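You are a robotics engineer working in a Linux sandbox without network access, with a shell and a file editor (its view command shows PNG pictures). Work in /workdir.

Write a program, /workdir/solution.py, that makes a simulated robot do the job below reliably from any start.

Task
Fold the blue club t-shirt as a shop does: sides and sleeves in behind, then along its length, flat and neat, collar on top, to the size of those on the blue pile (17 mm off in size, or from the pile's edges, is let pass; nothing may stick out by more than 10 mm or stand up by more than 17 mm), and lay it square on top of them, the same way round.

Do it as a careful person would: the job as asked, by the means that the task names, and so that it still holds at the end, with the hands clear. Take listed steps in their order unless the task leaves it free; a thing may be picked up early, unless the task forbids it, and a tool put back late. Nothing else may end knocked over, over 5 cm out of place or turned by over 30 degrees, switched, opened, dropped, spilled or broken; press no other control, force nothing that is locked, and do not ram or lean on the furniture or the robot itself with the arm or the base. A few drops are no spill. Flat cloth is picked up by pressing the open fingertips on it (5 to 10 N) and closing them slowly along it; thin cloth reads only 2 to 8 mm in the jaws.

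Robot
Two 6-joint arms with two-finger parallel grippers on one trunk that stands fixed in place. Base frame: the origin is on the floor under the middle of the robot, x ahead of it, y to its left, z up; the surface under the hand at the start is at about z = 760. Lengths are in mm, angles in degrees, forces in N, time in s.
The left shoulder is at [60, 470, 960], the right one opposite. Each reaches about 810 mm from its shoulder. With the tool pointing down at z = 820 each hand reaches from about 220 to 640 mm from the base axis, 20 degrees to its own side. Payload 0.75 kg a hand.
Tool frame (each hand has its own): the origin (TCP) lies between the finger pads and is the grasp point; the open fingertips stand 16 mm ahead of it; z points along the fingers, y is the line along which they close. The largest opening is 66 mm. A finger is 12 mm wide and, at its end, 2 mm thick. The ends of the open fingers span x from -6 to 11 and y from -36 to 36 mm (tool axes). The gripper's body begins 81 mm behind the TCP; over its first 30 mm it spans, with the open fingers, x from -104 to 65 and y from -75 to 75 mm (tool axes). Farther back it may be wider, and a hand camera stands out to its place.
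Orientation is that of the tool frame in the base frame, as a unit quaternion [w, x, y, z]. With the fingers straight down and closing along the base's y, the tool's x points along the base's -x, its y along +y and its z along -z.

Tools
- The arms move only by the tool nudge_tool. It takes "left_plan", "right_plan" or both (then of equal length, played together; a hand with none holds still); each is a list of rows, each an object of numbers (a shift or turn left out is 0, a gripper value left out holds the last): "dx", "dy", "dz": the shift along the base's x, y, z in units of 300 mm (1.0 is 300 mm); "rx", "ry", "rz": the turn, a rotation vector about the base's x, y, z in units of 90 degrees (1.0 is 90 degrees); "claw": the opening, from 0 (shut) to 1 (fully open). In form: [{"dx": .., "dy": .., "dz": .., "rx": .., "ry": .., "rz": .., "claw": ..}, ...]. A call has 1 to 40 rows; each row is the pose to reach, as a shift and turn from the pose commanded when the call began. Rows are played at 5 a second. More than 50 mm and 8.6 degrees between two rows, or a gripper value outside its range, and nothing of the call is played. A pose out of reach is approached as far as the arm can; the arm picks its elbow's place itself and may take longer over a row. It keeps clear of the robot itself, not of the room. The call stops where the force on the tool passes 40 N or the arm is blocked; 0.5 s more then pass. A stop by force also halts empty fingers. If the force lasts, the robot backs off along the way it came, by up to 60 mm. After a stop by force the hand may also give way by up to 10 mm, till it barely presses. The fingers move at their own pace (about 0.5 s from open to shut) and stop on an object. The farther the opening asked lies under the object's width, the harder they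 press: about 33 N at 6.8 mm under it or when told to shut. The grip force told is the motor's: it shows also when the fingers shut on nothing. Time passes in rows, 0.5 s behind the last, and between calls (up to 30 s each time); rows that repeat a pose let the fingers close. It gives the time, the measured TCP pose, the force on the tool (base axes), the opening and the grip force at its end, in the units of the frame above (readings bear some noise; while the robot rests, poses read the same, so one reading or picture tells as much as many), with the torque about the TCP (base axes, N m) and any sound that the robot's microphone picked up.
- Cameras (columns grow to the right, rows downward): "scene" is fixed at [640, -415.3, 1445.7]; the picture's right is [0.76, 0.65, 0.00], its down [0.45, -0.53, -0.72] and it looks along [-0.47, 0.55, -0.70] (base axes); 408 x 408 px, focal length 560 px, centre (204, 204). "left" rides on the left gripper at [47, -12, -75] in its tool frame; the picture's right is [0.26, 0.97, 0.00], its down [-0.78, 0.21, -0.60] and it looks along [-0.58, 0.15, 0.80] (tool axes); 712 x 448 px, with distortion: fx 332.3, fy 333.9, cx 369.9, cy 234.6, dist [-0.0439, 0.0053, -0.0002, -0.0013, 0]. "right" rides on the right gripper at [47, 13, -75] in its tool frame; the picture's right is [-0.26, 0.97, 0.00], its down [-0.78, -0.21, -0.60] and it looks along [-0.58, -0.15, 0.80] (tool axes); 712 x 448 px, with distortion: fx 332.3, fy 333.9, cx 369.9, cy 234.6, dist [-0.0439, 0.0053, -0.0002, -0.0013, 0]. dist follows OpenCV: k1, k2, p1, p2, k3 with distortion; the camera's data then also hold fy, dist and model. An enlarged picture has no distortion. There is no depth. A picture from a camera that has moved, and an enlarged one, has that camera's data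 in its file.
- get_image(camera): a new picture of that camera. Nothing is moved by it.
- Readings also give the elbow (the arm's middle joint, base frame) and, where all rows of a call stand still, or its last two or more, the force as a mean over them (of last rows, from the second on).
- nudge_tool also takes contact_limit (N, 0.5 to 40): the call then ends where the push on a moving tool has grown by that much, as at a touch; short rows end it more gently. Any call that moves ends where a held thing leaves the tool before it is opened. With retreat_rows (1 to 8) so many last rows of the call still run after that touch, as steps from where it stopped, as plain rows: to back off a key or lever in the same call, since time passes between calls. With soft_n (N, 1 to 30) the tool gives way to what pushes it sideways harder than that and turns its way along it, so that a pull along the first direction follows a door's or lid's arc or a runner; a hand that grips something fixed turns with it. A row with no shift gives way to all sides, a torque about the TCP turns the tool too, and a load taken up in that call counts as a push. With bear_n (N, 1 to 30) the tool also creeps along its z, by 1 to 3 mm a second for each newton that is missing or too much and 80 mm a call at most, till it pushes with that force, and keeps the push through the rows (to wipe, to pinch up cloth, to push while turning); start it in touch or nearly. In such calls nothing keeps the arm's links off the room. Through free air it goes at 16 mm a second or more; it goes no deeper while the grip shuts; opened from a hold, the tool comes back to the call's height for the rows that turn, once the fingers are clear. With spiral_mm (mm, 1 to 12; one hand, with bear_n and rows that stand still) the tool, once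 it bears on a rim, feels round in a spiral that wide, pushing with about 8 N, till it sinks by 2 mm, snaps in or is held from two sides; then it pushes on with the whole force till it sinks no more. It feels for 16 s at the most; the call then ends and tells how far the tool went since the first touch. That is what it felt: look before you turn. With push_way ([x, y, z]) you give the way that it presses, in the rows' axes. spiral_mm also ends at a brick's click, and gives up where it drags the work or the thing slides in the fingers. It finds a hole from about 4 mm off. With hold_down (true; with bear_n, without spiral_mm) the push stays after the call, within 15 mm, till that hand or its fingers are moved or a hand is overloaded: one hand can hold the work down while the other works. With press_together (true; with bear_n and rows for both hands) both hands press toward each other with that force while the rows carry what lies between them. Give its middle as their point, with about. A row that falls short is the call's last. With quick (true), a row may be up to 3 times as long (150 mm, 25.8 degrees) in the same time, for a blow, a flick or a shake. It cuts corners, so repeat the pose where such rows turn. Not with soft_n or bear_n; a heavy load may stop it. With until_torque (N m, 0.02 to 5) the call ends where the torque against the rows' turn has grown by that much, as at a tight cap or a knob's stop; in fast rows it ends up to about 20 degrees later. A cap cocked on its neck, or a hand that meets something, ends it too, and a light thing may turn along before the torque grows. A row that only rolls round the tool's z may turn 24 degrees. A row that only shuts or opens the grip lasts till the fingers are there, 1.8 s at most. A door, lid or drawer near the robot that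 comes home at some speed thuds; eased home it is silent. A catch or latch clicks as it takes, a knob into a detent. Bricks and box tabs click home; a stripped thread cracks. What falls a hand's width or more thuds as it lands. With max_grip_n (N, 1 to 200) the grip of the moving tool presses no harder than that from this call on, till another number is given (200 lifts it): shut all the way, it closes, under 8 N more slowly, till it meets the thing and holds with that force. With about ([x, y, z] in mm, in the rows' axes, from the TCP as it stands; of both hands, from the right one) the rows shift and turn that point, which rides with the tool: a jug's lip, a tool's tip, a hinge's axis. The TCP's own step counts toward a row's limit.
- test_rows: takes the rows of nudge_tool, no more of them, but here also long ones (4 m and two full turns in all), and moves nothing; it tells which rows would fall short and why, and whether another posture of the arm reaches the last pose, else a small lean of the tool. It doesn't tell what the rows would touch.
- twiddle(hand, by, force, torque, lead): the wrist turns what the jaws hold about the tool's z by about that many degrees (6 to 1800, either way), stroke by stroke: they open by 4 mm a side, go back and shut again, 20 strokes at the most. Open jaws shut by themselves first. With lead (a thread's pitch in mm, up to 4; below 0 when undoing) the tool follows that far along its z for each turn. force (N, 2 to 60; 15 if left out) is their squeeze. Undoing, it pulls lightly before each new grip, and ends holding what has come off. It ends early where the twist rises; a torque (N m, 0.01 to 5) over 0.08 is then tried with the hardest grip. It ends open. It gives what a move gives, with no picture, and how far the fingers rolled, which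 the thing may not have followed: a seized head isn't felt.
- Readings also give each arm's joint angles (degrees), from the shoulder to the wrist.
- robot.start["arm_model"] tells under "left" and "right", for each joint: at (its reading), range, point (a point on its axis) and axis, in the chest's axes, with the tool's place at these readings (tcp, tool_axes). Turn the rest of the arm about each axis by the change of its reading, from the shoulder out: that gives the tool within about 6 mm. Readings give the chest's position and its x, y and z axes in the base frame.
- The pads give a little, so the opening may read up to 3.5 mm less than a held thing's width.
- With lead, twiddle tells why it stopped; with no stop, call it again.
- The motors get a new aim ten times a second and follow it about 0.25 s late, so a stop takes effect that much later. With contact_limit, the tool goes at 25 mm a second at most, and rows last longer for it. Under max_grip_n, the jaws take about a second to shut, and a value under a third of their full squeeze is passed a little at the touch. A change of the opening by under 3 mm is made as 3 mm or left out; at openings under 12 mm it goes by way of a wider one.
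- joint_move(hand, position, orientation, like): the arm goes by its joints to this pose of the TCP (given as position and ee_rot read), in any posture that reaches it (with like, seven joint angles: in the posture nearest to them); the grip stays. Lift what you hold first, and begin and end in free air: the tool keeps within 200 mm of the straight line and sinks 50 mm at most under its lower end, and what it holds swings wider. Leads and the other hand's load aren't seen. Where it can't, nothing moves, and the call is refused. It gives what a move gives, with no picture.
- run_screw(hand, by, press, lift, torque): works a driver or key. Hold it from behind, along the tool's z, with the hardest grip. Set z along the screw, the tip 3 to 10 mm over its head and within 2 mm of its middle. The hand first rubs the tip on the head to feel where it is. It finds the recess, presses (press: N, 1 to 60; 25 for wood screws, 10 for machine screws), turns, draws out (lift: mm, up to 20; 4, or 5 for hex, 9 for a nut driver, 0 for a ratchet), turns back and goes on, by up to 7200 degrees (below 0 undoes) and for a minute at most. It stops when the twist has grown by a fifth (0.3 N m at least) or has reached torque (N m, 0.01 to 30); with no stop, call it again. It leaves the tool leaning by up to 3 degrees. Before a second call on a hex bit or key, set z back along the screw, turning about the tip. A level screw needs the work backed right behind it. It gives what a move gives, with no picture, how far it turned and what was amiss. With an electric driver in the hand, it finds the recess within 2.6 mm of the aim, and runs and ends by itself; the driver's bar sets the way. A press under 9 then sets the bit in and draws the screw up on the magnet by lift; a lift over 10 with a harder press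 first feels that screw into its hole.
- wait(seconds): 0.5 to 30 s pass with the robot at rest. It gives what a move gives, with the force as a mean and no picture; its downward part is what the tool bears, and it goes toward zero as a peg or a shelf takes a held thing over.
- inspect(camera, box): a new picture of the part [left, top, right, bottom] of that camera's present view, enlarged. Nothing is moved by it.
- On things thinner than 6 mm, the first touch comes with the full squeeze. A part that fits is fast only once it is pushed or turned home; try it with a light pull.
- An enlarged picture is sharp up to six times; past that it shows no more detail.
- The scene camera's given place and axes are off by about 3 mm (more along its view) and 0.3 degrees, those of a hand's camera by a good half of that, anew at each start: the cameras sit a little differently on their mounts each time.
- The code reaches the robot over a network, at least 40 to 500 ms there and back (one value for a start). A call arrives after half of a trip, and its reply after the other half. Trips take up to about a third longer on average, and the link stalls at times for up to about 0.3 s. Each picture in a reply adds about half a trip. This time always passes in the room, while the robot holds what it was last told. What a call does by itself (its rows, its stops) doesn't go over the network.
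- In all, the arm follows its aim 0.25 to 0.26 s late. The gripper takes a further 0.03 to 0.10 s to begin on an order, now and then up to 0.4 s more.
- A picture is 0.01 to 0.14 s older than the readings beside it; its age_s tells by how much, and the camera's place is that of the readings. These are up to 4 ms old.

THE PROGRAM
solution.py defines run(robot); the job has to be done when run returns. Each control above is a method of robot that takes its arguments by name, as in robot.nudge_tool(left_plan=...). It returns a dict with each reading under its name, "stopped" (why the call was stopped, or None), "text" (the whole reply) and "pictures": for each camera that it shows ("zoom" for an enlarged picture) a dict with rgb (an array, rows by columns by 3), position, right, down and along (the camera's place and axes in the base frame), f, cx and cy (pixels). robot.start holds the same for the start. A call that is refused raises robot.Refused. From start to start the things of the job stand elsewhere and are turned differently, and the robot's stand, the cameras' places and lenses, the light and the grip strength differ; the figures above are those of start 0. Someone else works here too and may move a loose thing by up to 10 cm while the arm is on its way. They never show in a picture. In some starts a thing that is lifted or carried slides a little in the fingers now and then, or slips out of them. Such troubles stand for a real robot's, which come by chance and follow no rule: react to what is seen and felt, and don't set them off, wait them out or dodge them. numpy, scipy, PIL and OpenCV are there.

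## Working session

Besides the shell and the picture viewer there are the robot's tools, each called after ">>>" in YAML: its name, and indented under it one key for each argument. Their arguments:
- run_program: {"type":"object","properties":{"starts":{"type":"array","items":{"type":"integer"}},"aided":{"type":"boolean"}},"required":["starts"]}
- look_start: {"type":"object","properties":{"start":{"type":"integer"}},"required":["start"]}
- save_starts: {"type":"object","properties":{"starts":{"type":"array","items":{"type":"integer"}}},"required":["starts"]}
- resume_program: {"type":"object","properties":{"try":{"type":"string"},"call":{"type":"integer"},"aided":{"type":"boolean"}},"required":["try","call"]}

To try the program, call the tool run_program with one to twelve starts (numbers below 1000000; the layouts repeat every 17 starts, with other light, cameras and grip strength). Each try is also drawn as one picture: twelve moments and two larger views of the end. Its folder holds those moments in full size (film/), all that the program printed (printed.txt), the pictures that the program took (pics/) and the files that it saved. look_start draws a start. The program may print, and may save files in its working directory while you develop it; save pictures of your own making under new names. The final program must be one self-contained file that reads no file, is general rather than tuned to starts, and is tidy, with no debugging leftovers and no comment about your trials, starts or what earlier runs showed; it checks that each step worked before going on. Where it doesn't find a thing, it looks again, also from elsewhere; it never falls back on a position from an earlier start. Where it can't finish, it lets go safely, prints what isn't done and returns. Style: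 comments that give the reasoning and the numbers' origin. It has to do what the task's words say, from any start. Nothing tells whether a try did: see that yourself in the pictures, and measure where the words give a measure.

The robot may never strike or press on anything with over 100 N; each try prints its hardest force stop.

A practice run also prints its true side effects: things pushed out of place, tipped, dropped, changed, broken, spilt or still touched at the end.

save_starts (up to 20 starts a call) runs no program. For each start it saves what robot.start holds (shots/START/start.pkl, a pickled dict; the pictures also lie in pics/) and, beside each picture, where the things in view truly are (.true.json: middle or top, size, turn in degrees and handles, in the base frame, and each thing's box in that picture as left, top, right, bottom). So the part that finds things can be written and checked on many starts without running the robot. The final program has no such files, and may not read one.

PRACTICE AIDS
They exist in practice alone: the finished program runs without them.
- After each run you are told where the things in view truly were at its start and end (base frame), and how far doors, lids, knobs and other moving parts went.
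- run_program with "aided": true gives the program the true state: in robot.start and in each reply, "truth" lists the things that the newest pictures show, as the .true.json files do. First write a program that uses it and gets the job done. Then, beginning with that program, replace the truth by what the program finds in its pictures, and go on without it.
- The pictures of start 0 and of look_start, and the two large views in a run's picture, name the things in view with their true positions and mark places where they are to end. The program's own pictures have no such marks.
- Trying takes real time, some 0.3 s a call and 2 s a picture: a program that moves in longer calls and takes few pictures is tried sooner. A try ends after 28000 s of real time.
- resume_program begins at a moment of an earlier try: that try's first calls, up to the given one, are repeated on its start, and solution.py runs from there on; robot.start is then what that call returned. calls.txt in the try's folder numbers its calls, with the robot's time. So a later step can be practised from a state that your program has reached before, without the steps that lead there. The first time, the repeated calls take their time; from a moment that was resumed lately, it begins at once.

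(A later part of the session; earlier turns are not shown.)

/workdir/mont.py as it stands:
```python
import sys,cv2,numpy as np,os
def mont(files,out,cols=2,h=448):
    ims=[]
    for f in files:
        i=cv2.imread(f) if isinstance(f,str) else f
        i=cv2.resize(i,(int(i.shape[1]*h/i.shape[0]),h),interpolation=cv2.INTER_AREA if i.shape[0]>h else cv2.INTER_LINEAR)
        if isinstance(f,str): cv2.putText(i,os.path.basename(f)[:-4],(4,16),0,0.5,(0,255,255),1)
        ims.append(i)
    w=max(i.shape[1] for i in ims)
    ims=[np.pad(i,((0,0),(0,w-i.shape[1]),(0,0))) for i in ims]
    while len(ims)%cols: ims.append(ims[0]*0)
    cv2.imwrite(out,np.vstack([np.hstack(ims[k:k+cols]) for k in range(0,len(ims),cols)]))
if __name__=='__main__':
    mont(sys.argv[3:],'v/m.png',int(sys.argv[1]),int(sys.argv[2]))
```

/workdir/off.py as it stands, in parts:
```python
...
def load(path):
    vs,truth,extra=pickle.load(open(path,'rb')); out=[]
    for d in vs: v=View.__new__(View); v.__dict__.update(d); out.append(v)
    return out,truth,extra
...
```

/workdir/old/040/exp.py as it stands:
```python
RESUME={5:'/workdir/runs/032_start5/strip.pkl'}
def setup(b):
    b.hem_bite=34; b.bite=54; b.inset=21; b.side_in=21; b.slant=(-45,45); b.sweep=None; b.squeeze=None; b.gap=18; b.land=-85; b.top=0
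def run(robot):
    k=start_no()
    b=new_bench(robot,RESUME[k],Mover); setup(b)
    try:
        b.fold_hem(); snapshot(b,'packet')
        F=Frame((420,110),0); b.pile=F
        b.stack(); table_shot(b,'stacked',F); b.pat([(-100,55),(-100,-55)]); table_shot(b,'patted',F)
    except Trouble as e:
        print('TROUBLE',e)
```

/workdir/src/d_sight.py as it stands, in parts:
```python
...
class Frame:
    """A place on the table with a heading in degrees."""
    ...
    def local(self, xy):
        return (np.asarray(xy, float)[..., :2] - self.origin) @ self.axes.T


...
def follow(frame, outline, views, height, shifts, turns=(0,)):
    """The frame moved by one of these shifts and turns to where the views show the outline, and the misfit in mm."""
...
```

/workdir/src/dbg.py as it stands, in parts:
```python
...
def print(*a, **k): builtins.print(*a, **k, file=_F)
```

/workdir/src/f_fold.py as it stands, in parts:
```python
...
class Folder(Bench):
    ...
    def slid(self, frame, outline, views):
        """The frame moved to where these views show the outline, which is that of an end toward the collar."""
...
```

```bash
cd /workdir && cat exp.py; echo ------; cat old/exp042.py; echo -----; cat t32.py; echo ----; cat fake.py
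```

```text
RESUME={1:'/workdir/runs/042_start1/ready.pkl'}
def setup(b):
    b.hem_bite=34; b.bite=46; b.inset=17; b.side_in=18; b.sweep=None; b.squeeze=None; b.gap=20; b.land=-84; b.early=0; b.top=42; b.even=1; b.least=1.0; b.totals=(166,177)
    b.patience=400; b.gather=60; b.cuff=8; b.cup=(20,15,25,20); b.stroke=((6, 16), (14, 32), (20, 90))
def run(robot):
    k=start_no()
    b=new_bench(robot,RESUME[k],Mover); setup(b)
    b.stack(); S=b.examine('stacked')
    n=S.points[:,1]; side=1 if n.max()>-n.min() else -1
    b.nudge(90*side,-55*side,(n*side).max(),93); S=b.examine('side')
    d=-S.points[:,0].min()
    b.nudge(180,0,d,d-12,44); b.examine('nose')
------
RESUME={}
STARTS=[0,1,2,3,4,6,8,10,11,13,14,15]
def setup(b):
    b.hem_bite=34; b.bite=46; b.inset=17; b.side_in=18; b.sweep=None; b.squeeze=None; b.gap=20; b.land=-80; b.top=42; b.even=1; b.least=1.0; b.totals=(166,177)
    b.patience=400; b.gather=60; b.cuff=8
def run(robot):
    k=start_no(); resumed=robot.start.get('clock',0)>5 or 'clock' not in robot.start
    b=new_bench(robot,RESUME[k] if resumed else None,Mover); setup(b)
    try:
        while True:
            b.spread()
            try:
                b.fold_far(); snapshot(b,'strip')
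                b.fold_hem(); snapshot(b,'packet')
                b.packet(); break
            except Trouble as e:
                print('TROUBLE',e); b.put_down(); b.survey(); snapshot(b,'undone')
        b.see_pile(); b.home=pose_of(b.pile); b.bring_within_reach(b.sight.points[:,1].max()); b.survey(8.0); snapshot(b,'ready')
        b.stack(); round_shot(b,'stacked')
        if _LOG['clock']<540:
            b.bring_home(); t=shirt_truth(); F=Frame(*pile_truth()[0][:2])
            print('home pile',pile_truth(),'home',b.home); print('home corners',F.local(np.array(t['corners'])).round().tolist(),'neck',F.local(np.array(t['neck'])),'top',t['top_z']-802)
    except Trouble as e:
        print('TROUBLE',e); b.put_down(); b.survey(); snapshot(b,'trouble')
-----
from off import *
rng=np.random.default_rng(0)
BOX=along_rim(mirrored([(-112,80),(-104,92),(85,94),(106,60)]),8)
sh=np.mgrid[-48:49:3.,-48:49:3.].reshape(2,-1).T
for k in (0,1,4,6,8,11,13,14):
    n=int([l for l in open(f'runs/042_start{k}/log.txt') if l.startswith('state ready')][0].split()[-1])
    for f in sorted(glob.glob(f'runs/042_start{k}/pile*.views')):
        if int(f.split('pile')[1][:-6])<n: continue
        V,T,X=load(f)
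        P=sorted([t for t in T if t['name'].startswith('folded')],key=lambda t:-t['centre'][2])[0]; F=Frame(P['centre'][:2],P['yaw']+90)
        G=Frame(F.origin+rng.uniform(-25,25,2),F.angle+rng.uniform(-12,12)); t0=time.time()
        R,m=follow(G,BOX,V,50,sh,range(-21,22,3))
        print(k,f[-13:],'err',F.local(R.origin),round(wrap(R.angle-F.angle)),'misfit',round(m,1),round(time.time()-t0,1))
----
# offline: a perfect robot, to check paths
exec(open('off.py').read())
exec(open('src/dbg.py').read().split('import builtins')[0]); exec(open('xlib.py').read())
class Fake:
    Refused=Exception
        d=pickle.load(open(path,'rb')); s.st={'clock':0,'text':'','stopped':None}
        for h in HANDS:
            a=d['arms'][h]; s.put(h,a['tcp'],a['axes'],66)
        s.start=dict(s.st); s.rows=0
    def put(s,h,p,ax,w):
        x,y,z,q=Rotation.from_matrix(ax).as_quat(); s.st.update({h+'_position':np.round(p,1).tolist(),h+'_ee_rot':[q,x,y,z],h+'_grip_width':w,h+'_joint angles':[0]*7,h+'_ft_force':0})
    def nudge_tool(s,**k):
        worst={}; T={}
        for h in HANDS:
            if h+'_plan' in k:
                a=B.rig.arms[h]; T[h]=[]
                for r in k[h+'_plan']:
                    p=a.aim.tip+300*np.array([r['dx'],r['dy'],r['dz']]); ax=rot(np.array([r['rx'],r['ry'],r['rz']])*np.pi/2)@a.aim.axes
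                    T[h].append((p+ax@TIP,ax)); worst[h]=min(worst.get(h,99),round(float(a.spare(p+ax@TIP,ax[None])[0]),1))
                w=r.get('claw'); s.put(h,p,ax,s.st[h+'_grip_width'] if w is None else max(w*66,3))
        g=min(gaps(l[0],l[1][None],r[0],r[1][None])[0,0] for l,r in zip(T['left'],T['right'])) if len(T)==2 else 999
        n=len(next(iter(T.values()))); s.st['clock']+=0.2*n+0.7
        s.st['text']='spare %s gap %d '%(worst,g)+' '.join('%s f%d l%d'%(h[0],Pose(*T[h][-1]).facing(),np.degrees(np.arccos(min(1,-T[h][-1][1][2,2])))) for h in T)
        return dict(s.st)
def fake(path):
    global B,PLAY,dbg_hang,snapshot,dump_views
    PLAY=PLAY*0; dump_views=dbg_hang=snapshot=lambda *a,**k:None
    B=b=new_bench(Fake(path),path,Mover)
    for a in b.rig.arms.values(): a.sightings=[]; a.offset=a.rest=np.zeros(6); a.strain=np.zeros(3); a.aim=Pose(a.tcp,a.axes)
    b.rig.look=lambda h:b.sight.views[0]; b.squeeze=3; Sight.agrees=lambda *a:True
    b.survey=lambda *a:b.rig.go(outlook(OVER_SHIRT,0.9*max(0.0,b.edge-240)))
    b.hem_bite=34; b.inset=20; b.bite=46; b.gap=20; b.gather=60; b.cuff=8; b.sweep=25; b.look=lambda h:[]
    return b
```

```bash
cd /workdir && cp -r src old/046b && cat off.py && cat st.sh && cat t31.py && cat t28.py && tail -30 runs/046_start1/log.txt | grep -v '^   #' | cut -c1-260; ls runs/046_start1 runs/042_start1 | head -80
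```

```text
# offline helpers
import pickle,sys,glob,time,os
exec(''.join(open(f).read() for f in sorted(glob.glob('src/[a-z]_*.py'))))
from mont import mont
np.set_printoptions(precision=1,suppress=True,linewidth=170)
def load(path):
    vs,truth,extra=pickle.load(open(path,'rb')); out=[]
    for d in vs: v=View.__new__(View); v.__dict__.update(d); out.append(v)
    return out,truth,extra
def firsts():
    d={}
    for f in sorted(glob.glob('runs/02[01]_start*/first.views')): d[int(f.split('start')[1].split('/')[0])]=f
    return dict(sorted(d.items()))
def show(im,box=(200,800,-600,650),marks=(),lines=(),label=''):
    im=np.ascontiguousarray(im[...,::-1]) if im.ndim==3 else cv2.cvtColor(np.uint8(im*255 if im.dtype!=np.uint8 else im),cv2.COLOR_GRAY2BGR)
    cols=[(0,255,0),(0,255,255),(255,0,255),(255,255,0),(255,255,255)]
    for k,l in enumerate(lines): cv2.polylines(im,[np.int32(np.round(to_cells(np.array(l))))],True,cols[(k+1)%5],1)
    for k,p in enumerate(marks): cv2.circle(im,tuple(np.int32(np.round(to_cells(p)))),3,cols[k%5],-1)
    (c0,r0),(c1,r1)=np.int32(to_cells(np.array([[box[0],box[2]],[box[1],box[3]]])))
    im=np.ascontiguousarray(im[r0:r1,c0:c1][::-1,::-1]); cv2.putText(im,label,(4,14),0,0.5,(0,255,255),1); return im
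class Plot:
    """points are (d, n): d up, n to the right"""
    def __init__(s,d=(-30,450),n=(-270,270),k=2):
        s.d,s.n,s.k=d,n,k; s.im=np.full((int((d[1]-d[0])*k),int((n[1]-n[0])*k),3),255,np.uint8); s.c=0
        for v in range(-600,601,20):
            cv2.line(s.im,s.p((v,n[0])),s.p((v,n[1])),(225,225,225) if v%100 else (160,160,160)); cv2.line(s.im,s.p((d[0],v)),s.p((d[1],v)),(225,225,225) if v%100 else (160,160,160))
            if v%100==0: cv2.putText(s.im,str(v),s.p((v,n[0])),0,0.4,(0,0,0)); cv2.putText(s.im,str(v),s.p((d[0]+2,v)),0,0.4,(0,0,0))
    def p(s,q): return (int((q[1]-s.n[0])*s.k),int((s.d[1]-q[0])*s.k))
    def line(s,P,col=None,w=1):
        if col is None: s.c+=1; col=[(255,0,0),(0,160,0),(0,0,255),(200,0,200),(0,160,200),(200,160,0),(90,90,90)][s.c%7]
        cv2.polylines(s.im,[np.int32([s.p(q) for q in P])],True,col,w,cv2.LINE_AA)
    def dots(s,P,col=(120,120,120)):
        for q in P: cv2.circle(s.im,s.p(q),1,col,-1)
def rim(mask): return from_cells(max(cv2.findContours(mask.astype(np.uint8),cv2.RETR_EXTERNAL,cv2.CHAIN_APPROX_NONE)[0],key=len)[:,0])
def corners(T):
    t=[t for t in T if t['name'].startswith('blue')][0]; return np.array(t['own_corners']+[t['neck']])[:,:2]
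#!/bin/bash
cd /workdir; date; for d in $(ls -d runs/$1_start* | sort -V); do echo "${d#runs/}: $(grep -h '^variant\|^[a-z0-9_]* truth\|TROUBLE\|^[a-z]* corners' $d/log.txt | sed 's/ truth.*//; s/ corners.*//' | cut -c1-90 | tr '\n' ' ')"; done
exec(open('fake.py').read()); exec(open('exp.py').read())
for early in (0,0.3):
    b=fake(RESUME[1]); setup(b); b.early=early; b.rig.robot._r.get_image=lambda **k:{}; shirt_report=exam_report=lambda *a:None; Stacked=lambda *a:None
    play=b.rig.play
    def pl(plans,*a,**k):
        if len(plans)==2 and len(plans['left'])>25:
            for l,r in list(zip(plans['left'],plans['right']))[::3]: print('   ',l.tip,round(l.facing()),l.axes[:,2].round(2).tolist(),'|',r.tip,round(r.facing()),r.axes[:,2].round(2).tolist())
        return play(plans,*a,**k)
    b.rig.play=pl; b.stack()
from off import *
for f in ['runs/044_start1/stacked.views','runs/045_start1/stacked.views','runs/046_start1/stacked.views','runs/046_start1/nose.views']+[f'runs/042_start{k}/stacked.views' for k in (0,4,6,8,10,11,13,14)]:
    V,T,X=load(f)
    P=sorted([t for t in T if t['name'].startswith('folded')],key=lambda t:-t['centre'][2])[0]; F=Frame(P['centre'][:2],P['yaw']+90)
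    t=[t for t in T if t['name'].startswith('blue')][0]; t0=time.time()
    S=Stacked(V[:4],F); C=F.local(np.array(t['corners'])); neck=F.local(np.array(t['neck']))
    print(f[5:],'reach',S.reach,'tags',S.tags,'h',S.height,t['top_z']-802,'cork',S.cork,'neck',neck,'askew',S.askew and round(S.askew),round(bearing(neck-S.cork)),[round(S.farthest(w)) for w in SIDES])
DBG nudged -90 55 104.0 93 [ 57.2 -99.4] 42.47425488949807
EXAM side min [-114. -104.] max [114.  98.] h 38.0 cork [-54.   2.] white 4232.0 located [1, 1, 1, 1]
side pile [(array([427., 165.]), -2.0, 0, 791.0), (array([436., 175.]), -2.0, 0, 770.0)] seen [425.2 166.5  -1.5]
side corners [[-110.0, 80.0], [-98.0, -94.0], [105.0, -84.0], [92.0, 92.0]] own [[55.0, 30.0], [73.0, -85.0], [14.0, 1.0], [48.0, -22.0]] neck [106.    1.7] top 37.0
DBG nudged 180 0 114.0 102.0 [-108.6    0.3] 42.447094593737006
EXAM nose min [-110. -104.] max [116.  98.] h 38.0 cork [-52.   2.] white 4024.0 located [1, 1, 1, 1]
nose pile [(array([427., 165.]), -2.0, 0, 791.0), (array([436., 175.]), -2.0, 0, 770.0)] seen [425.2 166.5  -1.5]
nose corners [[-108.0, 78.0], [-97.0, -94.0], [106.0, -85.0], [92.0, 92.0]] own [[55.0, 30.0], [74.0, -84.0], [15.0, 2.0], [49.0, -22.0]] neck [107.    1.7] top 38.0
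runs/042_start1:
b0_first.png
b0_first.views
b0_line.png
b0_line.views
b0_open.pkl
b0_open.png
b0_open.views
b1_turn.pkl
b1_turn.png
b1_turn.views
calls.txt
film
film.png
hemmid.views
log.txt
mid.views
packet.pkl
packet.png
packet.views
pics
pile111.views
pile127.views
pile176.views
pile188.views
pile199.views
pile211.views
pile99.views
printed.txt
ready.pkl
ready.png
ready.views
solution.py
stacked.png
stacked.views
strip.pkl
strip.png
strip.views
z_hang.png
z_landed.png
z_over.png

runs/046_start1:
calls.txt
film
film.png
log.txt
mid.views
nose.png
nose.views
pics
printed.txt
side.png
side.views
solution.py
stacked.png
stacked.views
z_hang.png
z_landed.png
```

```bash
cd /workdir && python3 - <<'E'
import pickle
d=pickle.load(open('runs/046_start1/stacked.views','rb'))
for t in d[1]: print(t)
E
cat runs/042_start1/printed.txt | tail -30 | cut -c1-400; ls runs/042_start1/*.json runs/042_start1/*.txt; ls runs | tail -30
```

```text
{'name': 'blue club t-shirt', 'centre': [415.0, 162.0, 815.0], 'corners': [[320.0, 249.0, 830.0], [326.0, 74.0, 819.0], [528.0, 75.0, 815.0], [522.0, 252.0, 804.0]], 'top_z': 839.0, 'own_corners': [[483.0, 193.0, 811.0], [498.0, 77.0, 804.0], [441.0, 165.0, 810.0], [473.0, 140.0, 825.0]], 'lies_open': 0.29, 'neck': [532.0, 161.0, 803.0]}
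{'name': 'folded club t-shirt', 'centre': [427.0, 165.0, 791.0], 'size': [189.0, 229.0, 21.0], 'yaw': -92.0, 'tilt': 0, 'foot_top_z': [781.0, 802.0]}
{'name': 'folded club t-shirt', 'centre': [436.0, 175.0, 770.0], 'size': [189.0, 229.0, 21.0], 'yaw': -92.0, 'tilt': 0, 'foot_top_z': [758.0, 782.0]}
{'name': 'stringing awl', 'centre': [746.0, 617.0, 766.0], 'size': [152.0, 13.0, 13.0], 'yaw': 70.0, 'tilt': 0, 'foot_top_z': [760.0, 773.0]}
{'name': 'string hook', 'centre': [753.0, 553.0, 765.0], 'size': [99.0, 15.0, 11.0], 'yaw': 96.0, 'tilt': 0, 'foot_top_z': [760.0, 771.0]}
{'name': 'purple racket string', 'centre': [990.0, 407.0, 761.0], 'corners': [[699.0, 319.0, 766.0], [982.0, 240.0, 761.0], [1257.0, 573.0, 761.0], [976.0, 755.0, 760.0]], 'top_z': 769.0}
{'name': 'towel-grip racket', 'centre': [574.0, 827.0, 773.0], 'size': [200.0, 670.0, 39.0], 'yaw': 62.0, 'tilt': 1, 'foot_top_z': [746.0, 800.0]}
{'name': 'clipper lever', 'centre': [858.0, 722.0, 773.0], 'moves': 'turns', 'axis': [0.95, 0.3, 0.0], 'pivot': [853.0, 740.0, 768.0], 'now': -0.0, 'shut_open': [0.0, 16.0]}
{'name': 'nail clipper', 'centre': [859.0, 720.0, 765.0], 'size': [55.0, 12.0, 10.0], 'yaw': 107.0, 'tilt': 0, 'foot_top_z': [760.0, 770.0]}
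{'name': 'pliers', 'centre': [820.0, 800.0, 765.0], 'size': [122.0, 36.0, 13.0], 'yaw': 131.0, 'tilt': 0, 'foot_top_z': [758.0, 772.0]}
runs/042_start1/calls.txt
runs/042_start1/log.txt
runs/042_start1/printed.txt
032_start3
032_start5
032_start7
032_start8
032_start9
033_start5
034_start5
035_start5
036_start5
037_start5
038_start5
039_start5
040_start5
041_start5
042_start0
042_start1
042_start10
042_start11
042_start13
042_start14
042_start15
042_start2
042_start3
042_start4
042_start6
042_start8
043_start1
044_start1
045_start1
046_start1ls: cannot access 'runs/042_start1/*.json': No such file or directory
```

```bash
cd /workdir && grep -h 'flip hold\|^EXAM stacked' runs/046_start1/log.txt runs/042_start*/log.txt | cut -c1-200; grep -h 'DBG packet' runs/042_start*/log.txt | cut -c1-260 | awk 'NR%2==1'; grep -h 'DBG slid' runs/042_start*/log.txt; cat > t34.py <<'E'
from off import *
for f in sorted(glob.glob('runs/042_start*/hemmid.views')):
    V,T,X=load(f); F=Frame(*X['laid']); sh=np.mgrid[-45:46:1.5, -45:46:3].reshape(2, -1).T
    class B(Folder):
        def __init__(s): pass
    A=B().slid(F,X['shoulders'],V); R,m=follow(F,X['shoulders'],V,5.0,sh)
    print(f,F.local(A.origin),F.local(R.origin),round(m,1))
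E
python3 t34.py | grep -v DBG
```

```text
DBG flip hold [17.5 20.9] [-77.   85.9] length 220.65384615384616
EXAM stacked min [-114. -104.] max [114.  98.] h 38.0 cork [-54.   2.] white 4260.0 located [1, 1, 1, 1]
DBG flip hold [20.5 19.1] [-72.6  78.1] length 222.5
DBG flip hold [18.  22.9] [-77.4  82.8] length 223.6153846153846
DBG flip hold [26.5 17.3] [-82.4  81.7] length 215.76923076923077
DBG flip hold [17.7 12.5] [-70.3  76.8] length 212.3846153846154
DBG flip hold [29.9 10.9] [-73.1  76.5] length 217.5
DBG flip hold [18.  13.1] [-73.2  81.5] length 222.4230769230769
DBG flip hold [27.5 17.7] [-75.4  87. ] length 222.9230769230769
DBG flip hold [23.3 12.5] [-77.7  77.5] length 214.96153846153845
DBG flip hold [26.1 16.9] [-73.6  80.6] length 228.65384615384616
DBG packet [ 391.5 -128.4] -87 width [185.5 187.  184.5 186.  184.5 181.5] fold [-104.  -105.5 -106.  -106.5 -104.5] collar [102.5  99.  101.  100.   99.   99.5 102.  104.  106.  113.5 118.  115.5 106.5]
DBG packet [ 395.6 -114.3] -84 width [189.5 188.  181.5 179.  178.5 177.5] fold [-108. -108. -108. -103. -103.] collar [ 99.5 106.5 113.5 108.  106.5 105.  104.5 104.5 110.5 116.5 114.5 114.5 114.5]
DBG packet [ 401.5 -111.8] -92 width [199.  199.  193.5 190.  184.  179.5] fold [ -96.5 -100.5 -102.  -104.5 -103. ] collar [107.  105.  102.  101.5 102.   99.  100.5 100.5 102.5 105.  109.5 113.5 102.5]
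DBG packet [ 375.4 -132.8] -90 width [187.  184.  189.5 187.  189.5 187. ] fold [ -95.5  -97.   -97.5 -103.5 -107. ] collar [103.5 106.5 109.5 108.  106.5 102.   91.   91.   92.5  94.   95.5 100.   96.5]
DBG packet [431.8 -96.1] -88 width [178.5 178.5 176.5 175.5 172.  168. ] fold [ -96.  -101.  -105.5 -113.  -103. ] collar [110.5 108.  107.  106.  104.5 103.5 102.5  98.   97.5 100.  104.  106.  108. ]
DBG packet [ 398.6 -131.6] -81 width [186.5 186.5 184.5 181.5 178.5 172.5] fold [-110.  -105.  -102.  -101.5 -104.5] collar [ 93.  102.5  98.   93.5  95.   95.   92.   93.5  95.   98.5 117.  116.5 115. ]
DBG packet [ 380.4 -117.9] -90 width [196.  190.  187.  187.  194.5 188.5] fold [-102.  -117.  -106.5 -104.5 -104.5] collar [109.  106.5 101.5  98.5  97.   98.5  98.5  98.5  99.  103.5 110.5 109.  102. ]
DBG packet [ 396.7 -128.7] -92 width [187.  190.5 186.  179.5 178.  175. ] fold [ -94.5 -106.  -101.  -101.5 -104. ] collar [103.  111.5 108.5 104.  102.  103.  100.  101.   99.5 100.5 102.  107.5 103. ]
DBG packet [ 399.2 -125.9] -89 width [188.5 191.5 184.  180.  179.5 178. ] fold [-105.  -107.5 -113.  -108.  -109. ] collar [107.5 108.  113.5 120.  111.5 108.5 103.  106.  104.5 106.  115.  114.  111. ]
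DBG slid [ 21. -15.] 3.046281
DBG slid [7.5 6. ] 1.3025216
DBG slid [  3. -12.] 3.005594
DBG slid [  6. -15.] 2.6102467
DBG slid [ 1.5 -9. ] 2.3019218
DBG slid [13.5  0. ] 1.4342141
DBG slid [  0. -12.] 1.7277879
DBG slid [15.  9.] 2.0000517
DBG slid [10.5 12. ] 1.7793803
runs/042_start0/hemmid.views [ 21. -15.] [ 21. -15.] 3.2
runs/042_start1/hemmid.views [7.5 6. ] [7.5 6. ] 1.4
runs/042_start10/hemmid.views [  3. -12.] [  3. -12.] 3.1
runs/042_start11/hemmid.views [  6. -15.] [  6. -15.] 2.7
runs/042_start13/hemmid.views [ 1.5 -9. ] [ 1.5 -9. ] 2.3
runs/042_start14/hemmid.views [13.5  0. ] [13.5  0. ] 1.5
runs/042_start4/hemmid.views [ -0. -12.] [ -0. -12.] 1.8
runs/042_start6/hemmid.views [15.  9.] [15.  9.] 2.1
runs/042_start8/hemmid.views [10.5 12. ] [10.5 12. ] 1.9
```

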